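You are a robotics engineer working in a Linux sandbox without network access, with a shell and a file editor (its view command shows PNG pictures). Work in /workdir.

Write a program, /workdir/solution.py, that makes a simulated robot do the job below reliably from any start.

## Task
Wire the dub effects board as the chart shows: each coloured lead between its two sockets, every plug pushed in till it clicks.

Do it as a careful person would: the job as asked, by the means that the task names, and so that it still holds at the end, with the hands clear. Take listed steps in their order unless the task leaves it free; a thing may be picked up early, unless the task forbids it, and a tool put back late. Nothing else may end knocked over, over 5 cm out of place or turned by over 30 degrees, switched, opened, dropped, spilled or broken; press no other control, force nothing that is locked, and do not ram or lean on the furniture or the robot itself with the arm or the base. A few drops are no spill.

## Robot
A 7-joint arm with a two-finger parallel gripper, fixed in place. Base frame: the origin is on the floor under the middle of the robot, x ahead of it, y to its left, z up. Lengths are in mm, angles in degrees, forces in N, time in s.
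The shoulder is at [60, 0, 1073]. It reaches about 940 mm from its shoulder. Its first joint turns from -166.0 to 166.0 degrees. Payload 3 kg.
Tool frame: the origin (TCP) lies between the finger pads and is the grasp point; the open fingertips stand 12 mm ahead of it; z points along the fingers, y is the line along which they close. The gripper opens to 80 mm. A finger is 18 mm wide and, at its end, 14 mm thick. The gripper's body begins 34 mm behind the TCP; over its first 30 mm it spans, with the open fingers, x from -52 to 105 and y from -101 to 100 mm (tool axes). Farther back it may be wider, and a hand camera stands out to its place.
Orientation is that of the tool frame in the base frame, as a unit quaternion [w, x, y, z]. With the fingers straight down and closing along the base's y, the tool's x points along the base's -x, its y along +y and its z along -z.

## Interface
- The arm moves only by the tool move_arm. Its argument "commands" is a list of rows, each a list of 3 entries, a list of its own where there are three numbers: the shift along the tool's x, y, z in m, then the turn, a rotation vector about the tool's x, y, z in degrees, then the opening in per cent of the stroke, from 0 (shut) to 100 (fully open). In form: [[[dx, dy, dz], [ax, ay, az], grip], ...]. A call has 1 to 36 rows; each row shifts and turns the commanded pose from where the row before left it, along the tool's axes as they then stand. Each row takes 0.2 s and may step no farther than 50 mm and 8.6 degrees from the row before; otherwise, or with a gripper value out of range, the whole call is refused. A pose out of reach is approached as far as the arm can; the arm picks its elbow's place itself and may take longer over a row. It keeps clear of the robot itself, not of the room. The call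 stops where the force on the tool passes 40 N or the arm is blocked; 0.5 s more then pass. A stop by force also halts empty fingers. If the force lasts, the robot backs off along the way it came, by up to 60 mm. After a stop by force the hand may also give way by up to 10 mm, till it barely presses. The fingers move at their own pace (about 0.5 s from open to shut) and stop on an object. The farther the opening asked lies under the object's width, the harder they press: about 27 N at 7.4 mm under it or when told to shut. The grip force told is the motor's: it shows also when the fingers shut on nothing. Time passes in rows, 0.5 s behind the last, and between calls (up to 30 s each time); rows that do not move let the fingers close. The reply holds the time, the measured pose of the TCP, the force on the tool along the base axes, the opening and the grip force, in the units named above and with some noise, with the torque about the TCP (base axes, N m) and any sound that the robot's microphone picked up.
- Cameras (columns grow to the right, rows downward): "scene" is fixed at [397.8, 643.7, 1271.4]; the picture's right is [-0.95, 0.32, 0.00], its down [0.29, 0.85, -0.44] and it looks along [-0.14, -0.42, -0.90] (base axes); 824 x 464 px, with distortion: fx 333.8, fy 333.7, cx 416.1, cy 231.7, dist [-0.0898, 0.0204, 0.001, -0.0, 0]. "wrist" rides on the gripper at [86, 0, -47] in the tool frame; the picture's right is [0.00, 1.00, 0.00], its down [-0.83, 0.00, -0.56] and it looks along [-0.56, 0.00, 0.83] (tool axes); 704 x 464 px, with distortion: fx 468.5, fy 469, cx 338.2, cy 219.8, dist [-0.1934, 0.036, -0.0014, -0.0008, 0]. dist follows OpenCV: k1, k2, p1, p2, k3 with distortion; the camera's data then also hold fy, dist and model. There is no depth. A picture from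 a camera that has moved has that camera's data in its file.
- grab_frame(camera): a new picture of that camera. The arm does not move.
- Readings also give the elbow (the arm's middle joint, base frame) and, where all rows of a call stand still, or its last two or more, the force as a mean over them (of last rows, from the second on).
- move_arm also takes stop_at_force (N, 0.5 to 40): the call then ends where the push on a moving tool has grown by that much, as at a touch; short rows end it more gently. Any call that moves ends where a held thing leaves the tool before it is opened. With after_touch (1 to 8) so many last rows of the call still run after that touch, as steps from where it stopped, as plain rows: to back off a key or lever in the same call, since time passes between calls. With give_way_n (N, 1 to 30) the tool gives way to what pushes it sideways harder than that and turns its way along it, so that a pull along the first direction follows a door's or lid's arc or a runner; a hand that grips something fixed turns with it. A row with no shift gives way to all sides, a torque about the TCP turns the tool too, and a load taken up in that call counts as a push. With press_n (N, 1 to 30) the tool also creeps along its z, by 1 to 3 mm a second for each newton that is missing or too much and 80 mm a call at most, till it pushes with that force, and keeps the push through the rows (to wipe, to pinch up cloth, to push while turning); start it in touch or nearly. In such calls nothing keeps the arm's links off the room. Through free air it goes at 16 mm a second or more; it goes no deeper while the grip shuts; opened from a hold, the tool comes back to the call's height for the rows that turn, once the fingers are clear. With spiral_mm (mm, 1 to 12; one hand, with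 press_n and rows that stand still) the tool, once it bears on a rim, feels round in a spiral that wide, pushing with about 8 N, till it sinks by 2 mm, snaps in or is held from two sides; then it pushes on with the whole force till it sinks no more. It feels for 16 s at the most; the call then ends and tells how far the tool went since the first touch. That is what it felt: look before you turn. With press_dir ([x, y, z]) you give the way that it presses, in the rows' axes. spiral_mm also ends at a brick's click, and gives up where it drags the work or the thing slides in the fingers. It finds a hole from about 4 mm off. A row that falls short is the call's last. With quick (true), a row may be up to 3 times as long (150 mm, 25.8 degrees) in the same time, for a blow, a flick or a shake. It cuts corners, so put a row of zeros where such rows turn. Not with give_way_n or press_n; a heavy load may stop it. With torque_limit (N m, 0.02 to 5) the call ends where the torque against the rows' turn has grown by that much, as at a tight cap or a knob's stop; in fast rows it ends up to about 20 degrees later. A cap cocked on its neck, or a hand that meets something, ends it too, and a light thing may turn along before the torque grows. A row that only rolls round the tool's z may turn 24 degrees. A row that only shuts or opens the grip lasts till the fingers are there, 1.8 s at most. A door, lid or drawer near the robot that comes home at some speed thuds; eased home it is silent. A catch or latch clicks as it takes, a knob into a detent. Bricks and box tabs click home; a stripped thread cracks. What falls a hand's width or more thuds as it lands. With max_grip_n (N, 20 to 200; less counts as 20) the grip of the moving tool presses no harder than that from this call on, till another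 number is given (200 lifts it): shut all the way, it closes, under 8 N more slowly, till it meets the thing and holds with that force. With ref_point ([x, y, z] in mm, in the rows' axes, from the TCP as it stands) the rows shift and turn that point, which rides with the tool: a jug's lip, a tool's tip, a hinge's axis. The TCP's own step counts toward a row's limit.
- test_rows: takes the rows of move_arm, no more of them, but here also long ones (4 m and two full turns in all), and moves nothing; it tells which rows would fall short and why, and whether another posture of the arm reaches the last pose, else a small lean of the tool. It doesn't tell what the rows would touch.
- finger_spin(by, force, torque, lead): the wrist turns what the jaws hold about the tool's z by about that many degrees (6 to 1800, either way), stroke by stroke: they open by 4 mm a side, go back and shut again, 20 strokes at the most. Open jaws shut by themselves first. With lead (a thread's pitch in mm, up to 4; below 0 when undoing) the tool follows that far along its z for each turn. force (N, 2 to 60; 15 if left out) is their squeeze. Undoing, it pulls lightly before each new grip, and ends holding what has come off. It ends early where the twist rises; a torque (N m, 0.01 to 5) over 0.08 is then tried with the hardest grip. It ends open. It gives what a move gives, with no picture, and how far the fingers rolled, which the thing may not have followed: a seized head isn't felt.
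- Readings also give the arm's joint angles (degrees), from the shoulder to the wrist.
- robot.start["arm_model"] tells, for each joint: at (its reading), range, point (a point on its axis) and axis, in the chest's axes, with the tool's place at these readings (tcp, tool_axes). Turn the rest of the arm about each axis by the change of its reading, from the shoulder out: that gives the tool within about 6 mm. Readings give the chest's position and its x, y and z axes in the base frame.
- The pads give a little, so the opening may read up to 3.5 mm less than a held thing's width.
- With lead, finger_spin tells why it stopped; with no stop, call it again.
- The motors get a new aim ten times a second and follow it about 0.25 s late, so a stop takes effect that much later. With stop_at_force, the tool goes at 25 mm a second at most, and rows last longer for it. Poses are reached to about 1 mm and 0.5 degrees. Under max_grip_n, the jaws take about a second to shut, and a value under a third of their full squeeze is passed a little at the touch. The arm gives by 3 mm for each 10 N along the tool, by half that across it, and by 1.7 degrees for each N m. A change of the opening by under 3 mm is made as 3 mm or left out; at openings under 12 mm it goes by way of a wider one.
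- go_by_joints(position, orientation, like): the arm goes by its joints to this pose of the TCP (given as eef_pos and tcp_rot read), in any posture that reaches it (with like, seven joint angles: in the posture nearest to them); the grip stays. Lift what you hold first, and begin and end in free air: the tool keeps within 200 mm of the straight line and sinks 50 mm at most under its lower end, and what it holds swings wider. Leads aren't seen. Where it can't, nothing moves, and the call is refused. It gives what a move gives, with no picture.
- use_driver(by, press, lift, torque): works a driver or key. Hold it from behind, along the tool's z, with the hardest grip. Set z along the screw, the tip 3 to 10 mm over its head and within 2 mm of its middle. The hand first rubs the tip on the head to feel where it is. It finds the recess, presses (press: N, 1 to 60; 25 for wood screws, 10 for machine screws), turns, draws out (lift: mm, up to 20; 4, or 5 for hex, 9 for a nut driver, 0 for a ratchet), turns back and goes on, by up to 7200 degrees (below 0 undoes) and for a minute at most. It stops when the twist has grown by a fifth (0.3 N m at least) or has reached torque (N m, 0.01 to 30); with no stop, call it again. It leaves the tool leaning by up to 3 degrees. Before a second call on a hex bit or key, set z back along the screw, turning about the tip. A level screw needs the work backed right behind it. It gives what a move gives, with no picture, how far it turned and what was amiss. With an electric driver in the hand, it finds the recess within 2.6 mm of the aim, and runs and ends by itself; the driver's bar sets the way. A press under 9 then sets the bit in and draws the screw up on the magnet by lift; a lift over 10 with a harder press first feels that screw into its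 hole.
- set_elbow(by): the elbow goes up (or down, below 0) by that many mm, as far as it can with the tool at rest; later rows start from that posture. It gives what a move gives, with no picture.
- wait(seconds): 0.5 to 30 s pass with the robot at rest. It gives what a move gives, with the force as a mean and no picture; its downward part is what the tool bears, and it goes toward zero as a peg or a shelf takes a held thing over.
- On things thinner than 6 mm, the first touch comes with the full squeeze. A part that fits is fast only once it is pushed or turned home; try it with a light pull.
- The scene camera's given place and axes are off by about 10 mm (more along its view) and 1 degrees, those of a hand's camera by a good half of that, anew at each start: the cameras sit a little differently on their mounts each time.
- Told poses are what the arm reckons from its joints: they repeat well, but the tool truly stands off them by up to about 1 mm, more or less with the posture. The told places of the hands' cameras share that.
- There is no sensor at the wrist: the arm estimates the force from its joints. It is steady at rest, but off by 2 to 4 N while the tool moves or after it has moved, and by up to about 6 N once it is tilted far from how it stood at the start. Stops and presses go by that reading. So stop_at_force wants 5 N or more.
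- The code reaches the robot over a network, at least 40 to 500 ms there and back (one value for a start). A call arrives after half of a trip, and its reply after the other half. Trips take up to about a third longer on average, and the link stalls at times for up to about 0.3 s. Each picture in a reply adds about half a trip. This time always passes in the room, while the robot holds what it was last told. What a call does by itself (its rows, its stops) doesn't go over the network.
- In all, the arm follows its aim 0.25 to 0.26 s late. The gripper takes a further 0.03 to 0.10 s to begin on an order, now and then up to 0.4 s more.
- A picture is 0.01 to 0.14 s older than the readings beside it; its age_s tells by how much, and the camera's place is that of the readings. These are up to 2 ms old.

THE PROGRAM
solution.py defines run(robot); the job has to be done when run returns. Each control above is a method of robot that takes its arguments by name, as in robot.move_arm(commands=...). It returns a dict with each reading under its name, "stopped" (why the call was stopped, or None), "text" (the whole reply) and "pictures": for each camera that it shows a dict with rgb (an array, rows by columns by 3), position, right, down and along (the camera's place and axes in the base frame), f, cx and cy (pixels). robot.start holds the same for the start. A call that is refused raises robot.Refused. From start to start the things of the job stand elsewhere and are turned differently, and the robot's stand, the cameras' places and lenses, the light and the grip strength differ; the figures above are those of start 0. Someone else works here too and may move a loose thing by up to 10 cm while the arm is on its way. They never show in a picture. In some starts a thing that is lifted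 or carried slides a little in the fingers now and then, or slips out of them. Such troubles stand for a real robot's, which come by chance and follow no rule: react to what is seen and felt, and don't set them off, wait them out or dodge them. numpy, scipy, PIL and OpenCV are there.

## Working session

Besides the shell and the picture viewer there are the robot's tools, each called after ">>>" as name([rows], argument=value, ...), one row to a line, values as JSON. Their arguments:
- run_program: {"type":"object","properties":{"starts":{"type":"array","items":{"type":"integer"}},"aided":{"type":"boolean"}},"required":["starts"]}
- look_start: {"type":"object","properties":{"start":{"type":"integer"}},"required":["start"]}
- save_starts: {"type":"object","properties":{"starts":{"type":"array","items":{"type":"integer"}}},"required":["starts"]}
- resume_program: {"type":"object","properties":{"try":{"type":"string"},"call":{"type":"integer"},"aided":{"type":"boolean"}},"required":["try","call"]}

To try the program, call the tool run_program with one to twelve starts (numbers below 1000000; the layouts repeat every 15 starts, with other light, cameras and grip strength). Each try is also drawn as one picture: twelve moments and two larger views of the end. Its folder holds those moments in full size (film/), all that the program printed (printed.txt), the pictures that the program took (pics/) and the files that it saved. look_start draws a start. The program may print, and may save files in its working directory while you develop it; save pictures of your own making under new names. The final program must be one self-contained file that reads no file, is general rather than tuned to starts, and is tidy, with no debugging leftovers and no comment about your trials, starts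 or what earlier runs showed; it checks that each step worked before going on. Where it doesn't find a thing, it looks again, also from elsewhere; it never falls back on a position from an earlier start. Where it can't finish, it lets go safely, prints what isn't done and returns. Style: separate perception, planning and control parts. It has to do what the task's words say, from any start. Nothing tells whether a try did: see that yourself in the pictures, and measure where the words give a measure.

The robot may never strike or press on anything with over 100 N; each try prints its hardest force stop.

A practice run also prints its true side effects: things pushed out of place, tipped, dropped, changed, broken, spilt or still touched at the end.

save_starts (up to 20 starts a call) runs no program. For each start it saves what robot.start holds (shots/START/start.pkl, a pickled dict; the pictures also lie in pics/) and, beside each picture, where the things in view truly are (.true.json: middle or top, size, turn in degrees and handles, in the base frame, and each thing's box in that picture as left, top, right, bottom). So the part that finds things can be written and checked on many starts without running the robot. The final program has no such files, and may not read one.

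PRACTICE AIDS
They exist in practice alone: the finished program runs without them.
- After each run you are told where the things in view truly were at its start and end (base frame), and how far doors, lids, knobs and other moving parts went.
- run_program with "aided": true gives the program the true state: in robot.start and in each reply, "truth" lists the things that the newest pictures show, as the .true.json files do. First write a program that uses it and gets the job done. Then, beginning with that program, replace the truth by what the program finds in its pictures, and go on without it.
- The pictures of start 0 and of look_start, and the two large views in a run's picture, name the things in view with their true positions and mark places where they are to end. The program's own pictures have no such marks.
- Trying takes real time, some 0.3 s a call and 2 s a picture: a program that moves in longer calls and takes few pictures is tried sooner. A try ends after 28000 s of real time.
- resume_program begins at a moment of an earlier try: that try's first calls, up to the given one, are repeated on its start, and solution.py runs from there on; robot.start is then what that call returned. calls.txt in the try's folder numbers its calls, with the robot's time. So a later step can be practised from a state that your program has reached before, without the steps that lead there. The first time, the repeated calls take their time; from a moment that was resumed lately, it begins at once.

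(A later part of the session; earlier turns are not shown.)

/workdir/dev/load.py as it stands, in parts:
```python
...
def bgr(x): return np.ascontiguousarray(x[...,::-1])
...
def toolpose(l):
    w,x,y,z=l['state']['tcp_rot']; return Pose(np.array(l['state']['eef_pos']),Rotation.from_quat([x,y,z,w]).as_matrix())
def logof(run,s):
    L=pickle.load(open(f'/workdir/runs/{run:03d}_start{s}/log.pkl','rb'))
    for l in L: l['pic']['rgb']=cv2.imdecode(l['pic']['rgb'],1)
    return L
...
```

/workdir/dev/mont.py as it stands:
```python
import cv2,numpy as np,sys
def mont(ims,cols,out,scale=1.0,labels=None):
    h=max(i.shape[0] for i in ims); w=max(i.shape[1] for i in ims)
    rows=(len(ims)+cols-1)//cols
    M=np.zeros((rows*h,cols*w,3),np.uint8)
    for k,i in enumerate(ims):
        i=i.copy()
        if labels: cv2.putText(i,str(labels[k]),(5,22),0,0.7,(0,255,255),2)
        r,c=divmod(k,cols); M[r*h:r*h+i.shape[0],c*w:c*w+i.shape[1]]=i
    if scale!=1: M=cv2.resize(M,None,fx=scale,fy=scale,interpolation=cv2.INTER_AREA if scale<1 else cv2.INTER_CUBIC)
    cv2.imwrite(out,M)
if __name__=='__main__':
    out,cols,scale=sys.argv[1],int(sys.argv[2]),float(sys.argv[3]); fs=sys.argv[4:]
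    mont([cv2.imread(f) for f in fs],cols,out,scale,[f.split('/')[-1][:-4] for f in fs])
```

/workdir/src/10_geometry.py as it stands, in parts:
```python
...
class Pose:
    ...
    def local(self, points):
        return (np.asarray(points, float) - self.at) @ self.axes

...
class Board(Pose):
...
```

>>> run_program(starts=[0], aided=true)

```text
start 0: the program ran to its end; ended at 554 s after 356 calls; force stops 3, the hardest at 49 N; side effects: none; picture: runs/009_start0/film.png
truly, at the start (base frame, mm): green patch lead middle [153.0, 749.0, 733.0]; green plug middle [38.0, 724.0, 737.0], turned -68.0 degrees; green plug middle [53.0, 687.0, 737.0], turned -68.0 degrees; white patch lead middle [246.0, 746.0, 733.0]; white plug middle [143.0, 688.0, 737.0], turned -51.0 degrees; white plug middle [168.0, 657.0, 737.0], turned -51.0 degrees; red patch lead middle [309.0, 645.0, 733.0]; red plug middle [207.0, 616.0, 737.0], turned -80.0 degrees; red plug middle [213.0, 577.0, 737.0], turned -80.0 degrees; blue patch lead middle [596.0, 309.0, 733.0]; blue plug middle [508.0, 231.0, 737.0], turned -37.0 degrees; blue plug middle [539.0, 206.0, 737.0], turned -38.0 degrees; yellow patch lead middle [659.0, 202.0, 733.0]; yellow plug middle [558.0, 143.0, 737.0], turned -50.0 degrees; yellow plug middle [583.0, 112.0, 737.0], turned -50.0 degrees
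truly, at the end (base frame, mm): green patch lead middle [471.0, 461.0, 854.0]; green plug middle [421.0, 529.0, 780.0], turned 61.0 degrees; green plug middle [451.0, 386.0, 784.0], turned 147.0 degrees; white patch lead middle [561.0, 357.0, 872.0]; white plug middle [516.0, 321.0, 781.0], turned -120.0 degrees; white plug middle [540.0, 410.0, 779.0], turned -62.0 degrees; red patch lead middle [285.0, 608.0, 754.0]; red plug middle [351.0, 533.0, 746.0], turned -124.0 degrees; red plug middle [342.0, 509.0, 777.0], turned -123.0 degrees; blue patch lead middle [543.0, 379.0, 794.0]; blue plug middle [536.0, 257.0, 739.0], turned 176.0 degrees; blue plug middle [488.0, 349.0, 779.0], turned -149.0 degrees; yellow patch lead middle [379.0, 520.0, 888.0]; yellow plug middle [386.0, 451.0, 779.0], turned -41.0 degrees; yellow plug middle [382.0, 569.0, 779.0], turned 30.0 degrees; patch chart middle [601.0, 780.0, 863.0], turned -43.0 degrees
red 10
blue 75
white 141
green 216
yellow 282
```

```bash
cd /workdir && cut -c1-210 runs/009_start0/notes.txt | sed -e 's/array//g' -e 's/np.float64//g'
```

```text
board [(404.1292573687714), (432.2323606418585), (770.0268468292605)] 315.1128798897651 [(-9.971200608602402), (0.7820603492505946), (4.61012319684191
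== red
   truth [(([-269.,   -9.,  -33.]), 90, -35), (([-238.,  -32.,  -33.]), 90, -35)]
   truth [(([-269.,   -9.,  -33.]), 90, -35), (([-238.,  -32.,  -33.]), 90, -35)]
[19] down: t26.5 uvz [-261.49    0.61  742.6 ] F [0.  1.1 1.4] gap 27.5 q [ 78.  45.  -3. 104.   4.  31.  63.]  
   truth [(([-269.,   -9.,  -33.]), 90, -35), (([-238.,  -32.,  -33.]), 90, -35)]
[21] grip: t28.0 uvz [-261.49    0.61  742.6 ] F [0.  1.  1.4] gap 13.6 q [ 78.  45.  -3. 104.   4.  31.  63.]  
[22] lifted: t29.7 uvz [-261.56    0.12  833.  ] F [0.6 1.2 0.1] gap 13.6 q [ 79.  34.  -4. 107.   3.  39.  64.]  
   held [12.04  0.    5.03] theta 90 s at z5.7/x0 51.0
[24] by wall: t34.8 uvz [-233.13  -35.22  829.1 ] F [-0.4  0.1  1.2] gap 13.6 q [ 23.  40.  46. 125. -12.  18. -64.]  
[27] pivoted: t43.0 uvz [-197.7   -35.22  817.2 ] F [-4.8  4.2  2. ] gap 14.1 q [ 58.  33.  19. 112. -35.  52. -35.]  
   held [-4.82 -0.01 18.89] theta 4 s at z5.7/x0 51.8
[32] over SAMPLER OUT: t49.0 uvz [-112.     -0.39  836.4 ] F [0.1 1.3 1.3] gap 14.1 q [ 36.  28.  25. 122. -14.  32. -64.]  
   truth [(([-118.,   -1.,   48.]), 1, 75), (([-192.,  -18.,  -11.]), 43, 75)]
[35] entered: t51.5 uvz [-112.07    0.25  819.5 ] F [0.4 3.2 2. ] gap 14.1 q [ 37.  30.  24. 122. -16.  30. -64.]  
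[36] pushed: t54.0 uvz [-112.07    0.96  797.8 ] F [-1.2 -0.7 10.2] gap 14.1 q [ 38.  33.  23. 121. -17.  28. -63.]  snap
[40] left: t59.9 uvz [-111.79   -0.74 1000.5 ] F [-0.5 -0.3 -0.9] gap 22.0 q [ 29.  10.  34. 119.  -2.  51. -72.]  
   truth [(([-119.,    1.,    9.]), 1, 75), (([-193.,  -33.,  -15.]), 52, 82)]
   truth [(([-119.,    1.,    9.]), 1, 75), (([-193.,  -33.,  -15.]), 52, 82)]
   found [(([-192.,  -35.,  -17.]), 71, -117, 0.79), (([-131.,   -5.,   60.]), 39, 19, 0.61), (([-182.,  -11.,   -9.]), 56, 58, 0.55)]
   truth [(([-119.,    1.,    9.]), 1, 75), (([-194.,  -36.,  -20.]), 62, 77)]
   truth [(([-118.,    1.,    9.]), 1, 74), (([-225.,  -24.,  -32.]), 87, 133)]
[53] down: t79.4 uvz [-188.63  -23.08  786.9 ] F [-0.5 -0.4  5.4] gap 28.2 q [ 55.  34.  15. 118. -20.  29.  67.] stopped in row 4: the force on the tool passed its limit at 49 N (the readings are from after th
   truth [(([-118.,    1.,    9.]), 1, 74), (([-225.,  -24.,  -32.]), 87, 134)]
[55] grip: t80.8 uvz [-187.57  -22.73  784.6 ] F [ 0.5 -0.2  4.3] gap 3.3 q [ 55.  34.  14. 119. -20.  29.  67.]  
[56] lifted: t82.4 uvz [-185.94  -24.36  849.6 ] F [-0.1  0.8 -0.6] gap 0.0 q [ 51.  26.  19. 120. -14.  36.  62.]  
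   held [-53.81   0.04  70.24] theta 1 s at z5.7/x0 102.9
[58] by wall: t83.3 uvz [-185.87  -24.28  849.3 ] F [-0.2  1.1 -0.5] gap 0.0 q [ 51.  26.  19. 120. -14.  36.  62.] stopped in row 1: the held thing left the tool; the commanded pose is now the measured one 
[61] pivoted: t94.8 uvz [-156.62  -34.95  884.7 ] F [ 0.6 -0.3 -0.3] gap 0.0 q [ 31.  30.  45. 115. -45.  62. -33.]  
   held [ -0.94  -0.01 144.56] theta -19 s at z5.7/x0 170.5
[66] over FILTER IN: t100.3 uvz [-112.07    0.11  954.2 ] F [-0.3 -0.5 -1.1] gap 0.0 q [ 24.  24.  47. 112. -38.  66. -44.]  
   truth [(([-118.,    1.,    9.]), 1, 73), (([-163.,    1.,   38.]), 16, 150)]
[69] entered: t102.8 uvz [-112.71   -0.25  938.4 ] F [0.2 0.8 0.7] gap 0.0 q [ 25.  25.  46. 113. -40.  65. -43.]  
[70] pushed: t105.4 uvz [-112.85    0.04  912.8 ] F [1.4 0.5 1.1] gap 0.0 q [ 26.  28.  45. 113. -42.  63. -41.]  
[74] left: t109.5 uvz [-111.72    0.18 1000.4 ] F [ 0.2 -0.6 -1.2] gap 22.0 q [ 22.  20.  50. 111. -34.  70. -48.]  pop
   truth [(([-98., -69.,  76.]), 39, 99), (([-143.,   -1.,   63.]), 17, 115)]
== blue
   truth [(([216., -69., -33.]), 90, 8), (([255., -65., -33.]), 90, 7)]
   truth [(([216., -69., -33.]), 90, 8), (([255., -65., -33.]), 90, 7)]
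[84] down: t122.2 uvz [254.74 -51.74 743.9 ] F [ 0.  -0.5  0.7] gap 27.9 q [  4.  36.  17. 126. -28.  21.  -8.]  
   truth [(([216., -69., -33.]), 90, 8), (([255., -65., -33.]), 90, 7)]
[86] grip: t123.6 uvz [254.74 -51.88 743.9 ] F [-0.1 -0.4  0.6] gap 13.9 q [  4.  36.  17. 126. -28.  21.  -8.]  
[87] lifted: t125.3 uvz [253.75 -52.02 833.7 ] F [ 0.4  0.8 -1. ] gap 13.9 q [ -2.  23.  25. 130. -19.  30. -14.]  
   held [12.55  0.    5.7 ] theta 90 s at z5.7/x0 51.5
[89] by wall: t129.6 uvz [234.41 -35.3  830.2 ] F [ 1.4 -0.2  0.8] gap 13.6 q [ 44.  23. -15. 130. -42.  28. 113.]  
[92] pivoted: t137.7 uvz [196.3  -34.87 817.5 ] F [ 3.9 -2.6  0.7] gap 13.9 q [ 18.  25.   9. 125.  24.  38.  51.]  
   held [-6.18 -0.06 21.16] theta 4 s at z5.7/x0 54.0
[97] over ECHO IN: t143.7 uvz [110.73  -0.54 838.2 ] F [0.6 0.6 1.1] gap 13.9 q [ 41.  22.  -1. 127.  -8.  30.  92.]  
   truth [(([197., -50., -21.]), 63, -113), (([119.,  -0.,  47.]), 1, -105)]
[100] entered: t146.3 uvz [110.31   0.16 821.9 ] F [1.1 0.7 1.1] gap 13.9 q [ 41.  24.  -1. 127.  -8.  28.  92.]  
[101] pushed: t148.8 uvz [110.67   0.52 800.3 ] F [-2.5 -0.4 10.1] gap 13.9 q [ 42.  28.  -2. 126.  -9.  26.  93.]  snap
[105] left: t154.7 uvz [110.52  -0.9  999.7 ] F [-0.3  0.9 -1.6] gap 22.0 q [ 41.   5.   0. 124.  -6.  51.  89.]  
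   truth [(([201., -64., -26.]), 73, -117), (([118.,   0.,   9.]), 1, -105)]
   truth [(([201., -64., -26.]), 73, -117), (([118.,   0.,   9.]), 1, -105)]
   found [(([200., -66., -25.]), 73, -81, 0.96), (([100.,   5.,   2.]), 74, 165, 0.59)]
   truth [(([201., -64., -26.]), 73, -117), (([118.,   0.,   9.]), 1, -105)]
   truth [(([201., -64., -26.]), 73, -117), (([118.,   0.,   9.]), 1, -105)]
[118] down: t171.0 uvz [199.94 -54.81 781.8 ] F [-1.7 -2.   4.2] gap 27.9 q [ 24.  26.   4. 133.  -2.  21. -24.] stopped in row 4: the force on the tool passed its limit at 42 N (the readings are from after the
   truth [(([201., -64., -26.]), 73, -117), (([118.,   0.,   9.]), 1, -105)]
[120] grip: t172.4 uvz [199.09 -55.24 781.7 ] F [ 0.2 -0.7  0.1] gap 0.0 q [ 24.  26.   4. 133.  -2.  21. -24.]  
[121] lifted: t174.1 uvz [197.04 -54.31 843.7 ] F [-0.1  0.  -0.1] gap 0.0 q [ 25.  17.   4. 135.  -3.  28. -22.]  
   held [10.79 -0.07 99.67] theta 73 s at z5.7/x0 76.5
[123] by wall: t178.4 uvz [184.84 -34.84 922.3 ] F [ 1.  -0.1 -0.7] gap 0.0 q [ 56.  10. -20. 132. -35.  40. 110.]  
[126] pivoted: t186.8 uvz [204.5  -34.74 926.7 ] F [-0.9  1.4 -0.3] gap 0.0 q [ 34.  13.  -9. 124.  26.  54.  52.]  
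   held [ 31.21  -0.17 199.67] theta -19 s at z5.7/x0 212.9
[132] over SEND: t203.1 uvz [111.17   6.67 995.6 ] F [1.1 0.3 1. ] gap 0.0 q [ -48.   51.   90.  128.  -54.   49. -190.]  
   truth [(([201., -64., -26.]), 73, -117), (([118.,   0.,   9.]), 1, -105)]
[135] entered: t205.7 uvz [111.45   6.1  980.4 ] F [0.6 1.  2.5] gap 0.0 q [ -47.   51.   88.  129.  -56.   47. -190.]  
[136] pushed: t208.2 uvz [111.74   6.52 954.3 ] F [0.1 0.1 1.8] gap 0.0 q [ -44.   52.   84.  130.  -58.   44. -189.]  
[140] left: t212.0 uvz [111.67   5.89 999.6 ] F [ 0.4  0.8 -1.2] gap 22.0 q [ -48.   51.   91.  129.  -54.   49. -190.]  
   truth [(([201., -64., -26.]), 73, -117), (([118.,   0.,   9.]), 1, -105)]
== white
   truth [(([-366.,   -3.,  -33.]), 90, -6), (([-326.,   -7.,  -33.]), 90, -6)]
   truth [(([-366.,   -3.,  -33.]), 90, -6), (([-326.,   -7.,  -33.]), 90, -6)]
[150] down: t227.5 uvz [-366.32   14.04  746.7 ] F [-0.7 -5.2 12. ] gap 27.5 q [ 58.  61.  31.  83. -38.  47.  63.]  
   truth [(([-366.,   -3.,  -33.]), 90, -6), (([-326.,   -7.,  -33.]), 90, -6)]
[152] grip: t229.0 uvz [-367.45   14.33  746.5 ] F [-1.1 -0.8 11.7] gap 13.6 q [ 58.  61.  31.  83. -38.  47.  63.]  
[153] lifted: t230.8 uvz [-365.55   13.69  830.6 ] F [ 0.7  1.2 -1.2] gap 13.6 q [ 55.  51.  34.  86. -34.  53.  62.]  
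   held [16.18  0.    8.6 ] theta 90 s at z5.7/x0 55.2
[157] crossing: t238.5 uvz [  -2.98  -40.13 1198.8 ] F [0.5 0.6 1.8] gap 13.6 q [ 17. -11.  33. 110.   5.  79.   3.]  
[162] crossed: t248.8 uvz [229.53 -35.78 869.6 ] F [1.4 0.  0.9] gap 13.4 q [  5.  18.  21. 130. -12.  34.  81.]  
[164] by wall: t251.0 uvz [235.05 -35.65 833.  ] F [ 1.1 -0.1  0.4] gap 13.4 q [ 30.  22.  -1. 129. -50.  32. 119.]  
[167] pivoted: t259.4 uvz [195.52 -35.22 821.6 ] F [ 1.  -0.7  1.2] gap 13.6 q [ 12.  25.  14. 126.  21.  38.  53.]  
   held [-9.66 -0.03 31.8 ] theta 1 s at z5.7/x0 64.9
[172] over ECHO OUT: t264.8 uvz [147.15   0.02 847.8 ] F [0.2 0.  0.3] gap 13.6 q [ 32.  22.   5. 126.  -6.  32.  86.]  
   truth [(([158.,   0.,  46.]), 0, -75)]
[175] entered: t267.3 uvz [146.94  -0.05 831.5 ] F [1.3 0.4 0.8] gap 13.6 q [ 32.  24.   4. 126.  -7.  30.  87.]  
[176] pushed: t269.9 uvz [146.66   0.8  810.4 ] F [ 1.1 -1.6 11.6] gap 13.6 q [ 32.  27.   4. 126.  -8.  27.  88.]  
[180] left: t275.4 uvz [145.45  -0.54 998.6 ] F [-0.8  0.9 -0.4] gap 21.8 q [ 31.   6.   6. 123.  -3.  51.  84.]  
   truth [(([158.,   0.,  11.]), 0, -75), (([311.,  39., -24.]), 70, -52)]
   truth [(([158.,   0.,  11.]), 0, -75), (([311.,  39., -24.]), 70, -52)]
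   found [(([310.,  38., -23.]), 72, 50, 0.91), (([140., -41.,  -3.]), 130, -2, 0.79), (([141., -41.,  -2.]), 19, 164, 0.72), (([124., -40., -19.]), 176, -151, 0.71), (([142., -67.,  14
   truth [(([158.,   0.,  11.]), 0, -75), (([311.,  39., -24.]), 70, -52)]
   truth [(([158.,   0.,  11.]), 0, -75), (([311.,  39., -24.]), 70, -52)]
[193] down: t293.9 uvz [301.64  29.13 755.2 ] F [ 0.8 -0.1  2.1] gap 27.7 q [   8.   44.   15.  107.  -20.   32. -150.]  
   truth [(([158.,   0.,  11.]), 0, -75), (([311.,  39., -24.]), 70, -52)]
[195] grip: t295.4 uvz [301.29  29.06 755.2 ] F [ 0.8 -0.1  1.8] gap 14.1 q [   8.   44.   15.  107.  -20.   32. -150.]  
[196] lifted: t297.1 uvz [300.86  28.64 845.7 ] F [1.3 0.1 0.1] gap 13.9 q [   4.   33.   19.  110.  -16.   40. -152.]  
   held [14.47  0.03  9.76] theta 70 s at z5.7/x0 54.0
[198] by wall: t305.0 uvz [223.87 -35.35 843.5 ] F [1.8 0.8 1.7] gap 13.9 q [ 97.  43. -60. 132.  27.  25.  65.]  
[201] pivoted: t312.0 uvz [195.1  -34.79 817.3 ] F [ 4.4 -4.8  1.6] gap 14.1 q [ 59.  30. -33. 123.  48.  48.  36.]  
   held [-4.18  0.04 21.01] theta 0 s at z5.7/x0 54.3
[207] over RETURN: t326.1 uvz [108.07  85.02 836.4 ] F [ 0.  -0.2  2.4] gap 13.9 q [  25.   35.   16.  107.  -15.   41. -204.]  
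   truth [(([158.,   0.,  11.]), 0, -75), (([110.,  81.,  46.]), 0, -18)]
[210] entered: t328.7 uvz [108.92  84.45 820.8 ] F [ 1.8 -0.9  2.3] gap 13.9 q [  23.   37.   19.  107.  -19.   39. -202.]  
[211] pushed: t331.2 uvz [109.06  84.88 799.7 ] F [ 0.  -3.1 13.5] gap 14.1 q [  23.   40.   18.  106.  -20.   38. -201.]  snap
[215] left: t337.1 uvz [107.72  83.96 998.4 ] F [ 0.8  0.6 -0.9] gap 22.0 q [  17.   21.   27.  104.  -12.   58. -207.]  
   truth [(([158.,   0.,  11.]), 0, -75), (([112.,  80.,   9.]), 1, -17)]
== green
   truth [(([-465.,  -52.,  -33.]), 90, -23), (([-429.,  -64.,  -33.]), 90, -27)]
   truth [(([-465.,  -52.,  -33.]), 90, -23), (([-429.,  -64.,  -33.]), 90, -27)]
[225] down: t352.7 uvz [-462.03  -37.81  742.2 ] F [ 1.3 -1.9  5.6] gap 27.5 q [ 82.  60.  11.  75. -14.  46.  76.]  
   truth [(([-465.,  -52.,  -33.]), 90, -23), (([-429.,  -64.,  -33.]), 90, -27)]
[227] grip: t354.2 uvz [-462.24  -37.46  742.2 ] F [ 1.8 -0.4  4.8] gap 13.6 q [ 82.  60.  11.  75. -14.  46.  76.]  
[228] lifted: t355.9 uvz [-461.6   -38.24  830.1 ] F [ 0.7 -0.4  0. ] gap 13.6 q [ 81.  50.  13.  80. -12.  52.  76.]  
   held [13.04  0.    4.13] theta 91 s at z5.7/x0 52.1
[230] by wall: t360.5 uvz [-236.87  -33.02  824.9 ] F [-0.1  0.   0.5] gap 13.4 q [ 17.  47.  51. 123. -31.  20. -50.]  
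[233] pivoted: t368.9 uvz [-200.1   -33.24  814.9 ] F [-3.2  5.4  0. ] gap 14.1 q [ 47.  38.  31. 110. -44.  56. -29.]  
   held [-3.98 -0.02 19.42] theta 7 s at z5.7/x0 52.2
[238] over CH 2: t375.8 uvz [-52.8   80.74 833.3 ] F [0.4 0.8 0.6] gap 14.1 q [ 19.  42.  38. 107. -27.  41. -65.]  
   truth [(([-59.,  80.,  44.]), 0, 106), (([-221.,  -19.,  -21.]), 64, 146)]
[241] entered: t378.3 uvz [-51.67  80.74 818.3 ] F [0.8 0.1 3.8] gap 14.1 q [ 20.  44.  36. 106. -28.  40. -64.]  
[242] pushed: t380.9 uvz [-51.17  81.09 797.8 ] F [-0.5 -3.9 14.8] gap 14.1 q [ 21.  46.  35. 106. -29.  38. -64.]  
[246] left: t386.4 uvz [-53.3   80.25 997.3 ] F [-0.1 -1.   1.2] gap 22.0 q [ 12.  27.  48. 104. -15.  57. -70.]  
   truth [(([-56.,  80.,  10.]), 1, 105), (([-223.,  -19.,  -22.]), 65, 142)]
   truth [(([-56.,  80.,  10.]), 1, 105), (([-223.,  -19.,  -22.]), 65, 142)]
   found [(([-221.,  -18.,  -21.]), 59, -113, 0.87)]
   truth [(([-56.,  80.,  10.]), 1, 105), (([-223.,  -19.,  -22.]), 65, 142)]
   truth [(([-56.,  80.,  10.]), 1, 105), (([-223.,  -19.,  -22.]), 65, 142)]
[259] down: t405.1 uvz [-220.7    -6.75  757.3 ] F [0.8 0.2 1.4] gap 27.9 q [ 52.  43.  20. 110. -27.  32.  68.]  
   truth [(([-56.,  80.,  10.]), 1, 105), (([-223.,  -19.,  -22.]), 65, 142)]
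[261] grip: t406.5 uvz [-220.7    -6.89  757.5 ] F [0.9 0.2 1.3] gap 13.9 q [ 52.  43.  20. 110. -27.  32.  68.]  
[262] lifted: t408.2 uvz [-220.42   -7.03  847.8 ] F [1.2 1.2 0. ] gap 13.9 q [ 48.  32.  26. 113. -21.  40.  64.]  
   held [11.08 -0.1   8.8 ] theta 66 s at z5.7/x0 50.4
[264] by wall: t412.9 uvz [-225.14  -33.05  840.8 ] F [1.9 0.3 1. ] gap 13.9 q [  9.  51.  58. 123. -41.  26. -44.]  
[267] pivoted: t419.9 uvz [-200.81  -33.24  812.1 ] F [-2.6  4.7  1.3] gap 14.1 q [ 39.  42.  41. 109. -50.  60. -26.]  
   held [-2.22  0.2  16.87] theta 9 s at z5.7/x0 49.7
[272] over SIREN OUT: t428.1 uvz [ 66.32  -2.01 830.2 ] F [0.4 0.3 0.3] gap 14.1 q [ -1.  30.  41. 130. -27.  26. -41.]  
   truth [(([-56.,  80.,  10.]), 0, 106), (([63.,  0., 44.]), 0, -168)]
[275] entered: t430.6 uvz [ 66.89  -1.59 825.3 ] F [1.6 0.9 1.4] gap 14.1 q [ -0.  31.  40. 129. -28.  25. -41.] stopped in row 5: the force on the tool changed by as much as was asked; the commanded pose now l
[276] spiral: t434.8 uvz [ 66.75   0.39 815.7 ] F [ 0.9 -0.9  2.7] gap 14.1 q [  1.  32.  39. 129. -29.  24. -40.] stopped in row 5: it sank and bears again, or is held from two sides; the commanded pose is now
time: 434.8
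eef_pos: [451.7, 385.4, 815.7]
tcp_rot: [-0.047, 0.773, -0.63, -0.059]
contact_force: [0.9, -0.9, 2.7]
mean force: [1.64, -2.08, 9.43]
wrist_torque: [-0.02, -0.02, 0.15]
finger_gap: 14.1
finger_force: 26.5
joint angles: [1.1, 32.4, 38.7, 128.6, -29.1, 24.4, -40.4]
elbow: [283.0, 56.1, 13
[277] pushed: t437.4 uvz [ 68.94  -1.24 797.5 ] F [-1.7  0.  14.6] gap 14.1 q [  3.  34.  36. 129. -31.  21. -39.]  
[281] left: t443.2 uvz [ 70.29  -1.6  999.3 ] F [ 0.8  1.3 -1.8] gap 22.0 q [-22.   7.  65. 128.   2.  45. -60.]  
   truth [(([-56.,  80.,  10.]), 0, 106), (([65.,  1., 14.]), 1, -168)]
== yellow
   truth [(([313., -96., -32.]), 90, -4), (([ 353., -101.,  -33.]), 90, -6)]
   truth [(([313., -96., -32.]), 90, -4), (([ 353., -101.,  -33.]), 90, -6)]
[291] down: t454.8 uvz [354.51 -89.41 743.7 ] F [0.8 1.1 1. ] gap 28.2 q [-17.  40.  26. 122. -40.  26.   1.]  
   truth [(([313., -96., -32.]), 90, -4), (([ 353., -101.,  -33.]), 90, -6)]
[293] grip: t456.3 uvz [354.37 -89.41 743.6 ] F [0.6 1.3 1.1] gap 13.9 q [-17.  40.  26. 122. -40.  26.   1.]  
[294] lifted: t458.0 uvz [354.09 -88.56 833.7 ] F [-0.1  0.9 -1.1] gap 13.6 q [-24.  28.  35. 126. -30.  34.  -6.]  
   held [10.73 -0.    5.75] theta 90 s at z5.7/x0 49.7
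[298] crossing: t465.6 uvz [  -0.92  -38.23 1199.5 ] F [1.2 0.1 0.3] gap 13.6 q [-24. -24.  64. 109.  21.  83. -10.]  
[303] crossed: t475.9 uvz [-230.02  -33.39  868.7 ] F [0.6 0.1 1.6] gap 13.4 q [-58. -36. 130. 116.  39.  46. -86.]  
[305] by wall: t478.2 uvz [-231.93  -34.02  827.4 ] F [-0.3  1.   0.7] gap 13.4 q [ -70.  -36.  140.  119.   74.   45. -117.]  
[308] pivoted: t486.4 uvz [-198.55  -34.65  814.2 ] F [-4.7  7.   1.1] gap 14.1 q [-49. -56. 121. 111.  39.  54. -82.]  
   held [-3.94  0.03 16.13] theta 7 s at z5.7/x0 48.9
[313] over CH 1: t492.8 uvz [-106.61   81.2   830.6 ] F [-0.2  0.9  1.1] gap 14.1 q [ -79.  -50.  131.  101.   56.   54. -109.]  
   truth [(([-206.,  -43.,  -28.]), 75, -2), (([-112.,   81.,   45.]), 1, 75)]
[316] entered: t495.3 uvz [-107.25   81.13  815.  ] F [0.2 1.3 1.1] gap 14.1 q [ -80.  -52.  132.  100.   57.   53. -110.]  
[317] pushed: t497.9 uvz [-106.96   81.56  794.1 ] F [-2.7 -2.7 14. ] gap 14.1 q [ -81.  -54.  134.  100.   58.   52. -111.]  snap
[321] left: t503.4 uvz [-107.25   81.56  997.1 ] F [0.4 1.2 1.4] gap 22.0 q [ -71.  -38.  118.   99.   43.   68. -102.]  
   truth [(([-208.,  -45.,  -29.]), 77, 7), (([-112.,   81.,    9.]), 1, 75)]
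   truth [(([-208.,  -45.,  -29.]), 77, 7), (([-112.,   81.,    9.]), 1, 75)]
   found [(([-207.,  -46.,  -27.]), 78, -74, 0.98)]
   truth [(([-208.,  -45.,  -29.]), 77, 7), (([-112.,   81.,    9.]), 1, 75)]
   truth [(([-208.,  -45.,  -29.]), 77, 7), (([-112.,   81.,    9.]), 1, 75)]
[334] down: t521.4 uvz [-214.32  -32.86  754.5 ] F [-2.5  4.7 12.5] gap 27.1 q [-53. -60. 125. 111.  68.  50. -28.]  
   truth [(([-208.,  -45.,  -29.]), 77, 7), (([-112.,   81.,    9.]), 1, 75)]
[336] grip: t523.0 uvz [-211.77  -33.99  751.2 ] F [-0.4  1.1  5.7] gap 13.6 q [-53. -60. 126. 112.  68.  49. -28.]  
[337] lifted: t524.7 uvz [-211.42  -33.07  840.2 ] F [1.3 0.3 0.6] gap 13.6 q [-47. -53. 116. 115.  60.  55. -25.]  
   held [13.35 -0.03 12.27] theta 81 s at z5.7/x0 53.2
[339] by wall: t528.1 uvz [-229.52  -33.89  839.1 ] F [0.6 1.  1.1] gap 13.6 q [ -63.  -38.  131.  119.   77.   50. -118.]  
[342] pivoted: t535.7 uvz [-197.14  -33.95  821.4 ] F [-0.8  1.5  1.6] gap 13.6 q [-47. -59. 117. 110.  42.  57. -84.]  
   held [-7.73  0.22 28.59] theta 2 s at z5.7/x0 61.6
[347] over FILTER OUT: t543.1 uvz [-21.08  -5.09 844.2 ] F [ 0.7 -0.1  0.9] gap 13.6 q [-62. -49. 114. 123.  63.  52. -79.]  
   truth [(([-27.,   1.,  46.]), 1, 4), (([-112.,   81.,    9.]), 0, 75)]
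[350] entered: t545.7 uvz [-20.73  -4.88 828.1 ] F [1.1 1.4 1.4] gap 13.6 q [-63. -50. 116. 123.  65.  50. -80.]  
[351] pushed: t548.2 uvz [-20.09  -4.67 806.7 ] F [-1.5 -1.5 12.8] gap 13.6 q [-65. -52. 119. 122.  67.  49. -81.]  snap
[355] left: t553.7 uvz [-20.73  -4.6  998.5 ] F [ 0.  -0.3 -1.4] gap 21.8 q [-48. -40.  93. 121.  46.  65. -70.]  
   truth [(([-26.,   1.,   9.]), 1, 4), (([-112.,   81.,    9.]), 0, 75)]
```

View /workdir/runs/009_start0/film.png

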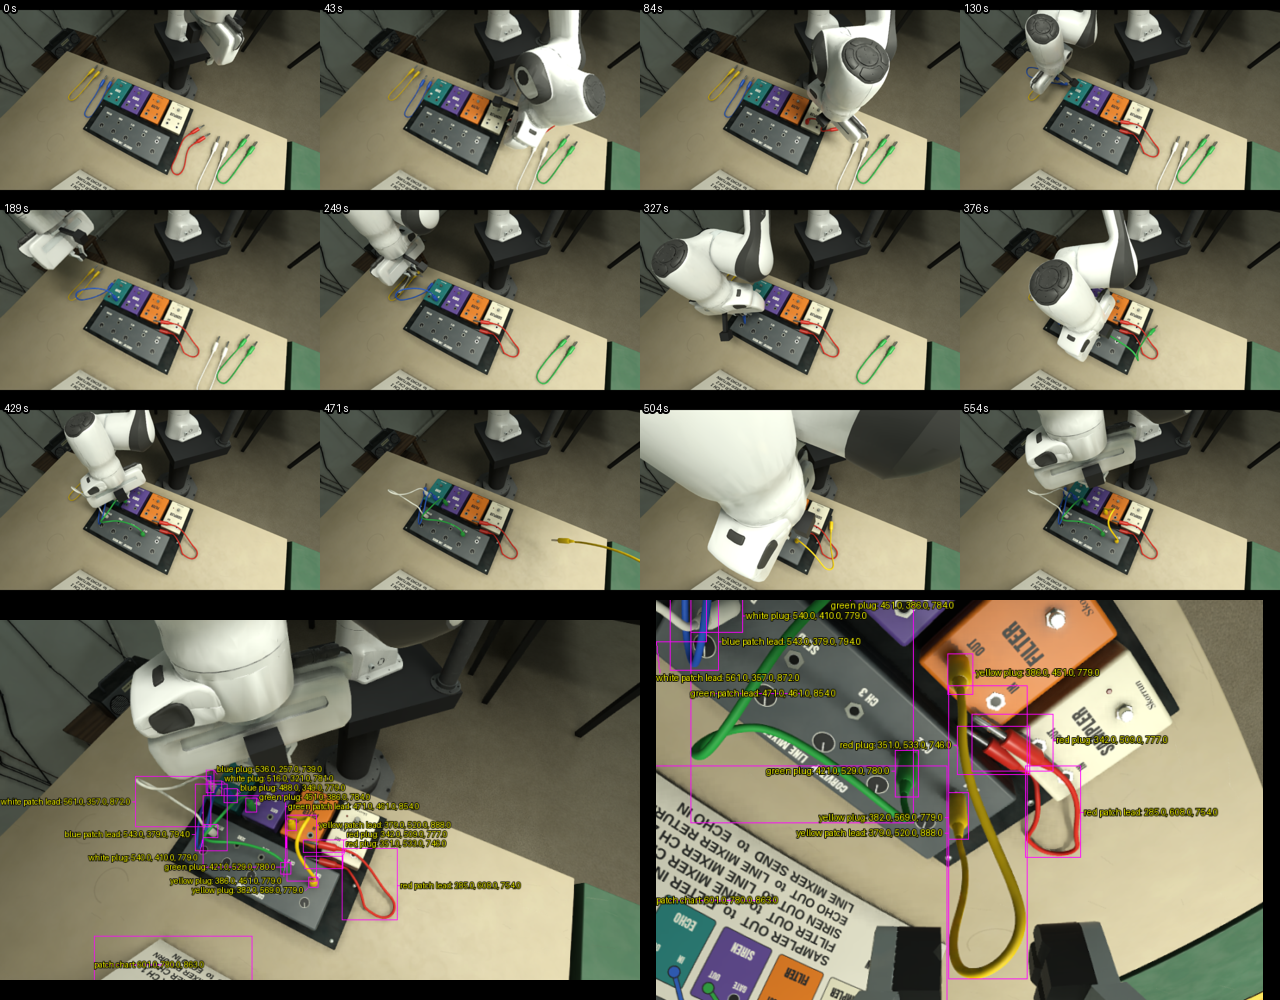

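```bash
cd /workdir && cat > tmp/t11.py <<'EOF'
exec(open('/workdir/dev/load.py').read())
L=logof(9,0); b=Board([404.1,432.2,770],315.1)
for l in L:
    if l['tag'] in('high','laid'):
        P=toolpose(l); c='white' if l['call']<250 else 'yellow'
        print(l['call'],l['tag'],b.local(P.at),[(P.local(t['centre']).round(),t['tilt']) for t in l['truth'] if t['name']==c+' plug'])
sel=[l for l in L if l['tag']=='free']+[l for l in L if l['tag']=='left'][4:]
mont([bgr(l['pic']['rgb'])[:,:704] for l in sel],4,'tmp/a.png',0.68,[l['call'] for l in sel])
EOF
python3 tmp/t11.py
```

```text
156 high [-366.75   12.87  427.3 ] [(array([16., -0.,  8.]), 90), (array([-87., -16., 316.]), 6)]
158 high [ -2.97 -40.09 428.8 ] [(array([16.,  1.,  9.]), 90), (array([-79., -23., 319.]), 7)]
161 high [327.74  -1.21 430.3 ] [(array([16., -0.,  9.]), 91), (array([-147.,  -35.,  305.]), 14)]
163 laid [229.54 -35.69  99.6 ] [(array([16., -0., 10.]), 91), (array([-97.,  66., 131.]), 81)]
297 high [353.47 -86.39 430.3 ] [(array([-121.,    7.,  311.]), 4), (array([12.,  0.,  5.]), 90)]
299 high [ -0.92 -38.18 429.5 ] [(array([-85., -58., 308.]), 14), (array([11., -0.,  5.]), 90)]
302 high [-330.71    2.77  428.8 ] [(array([-21.,  10., 313.]), 19), (array([11., -0.,  4.]), 93)]
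304 laid [-230.01  -33.4    98.7 ] [(array([ -4.,  28., 130.]), 81), (array([11.,  0.,  4.]), 93)]
```

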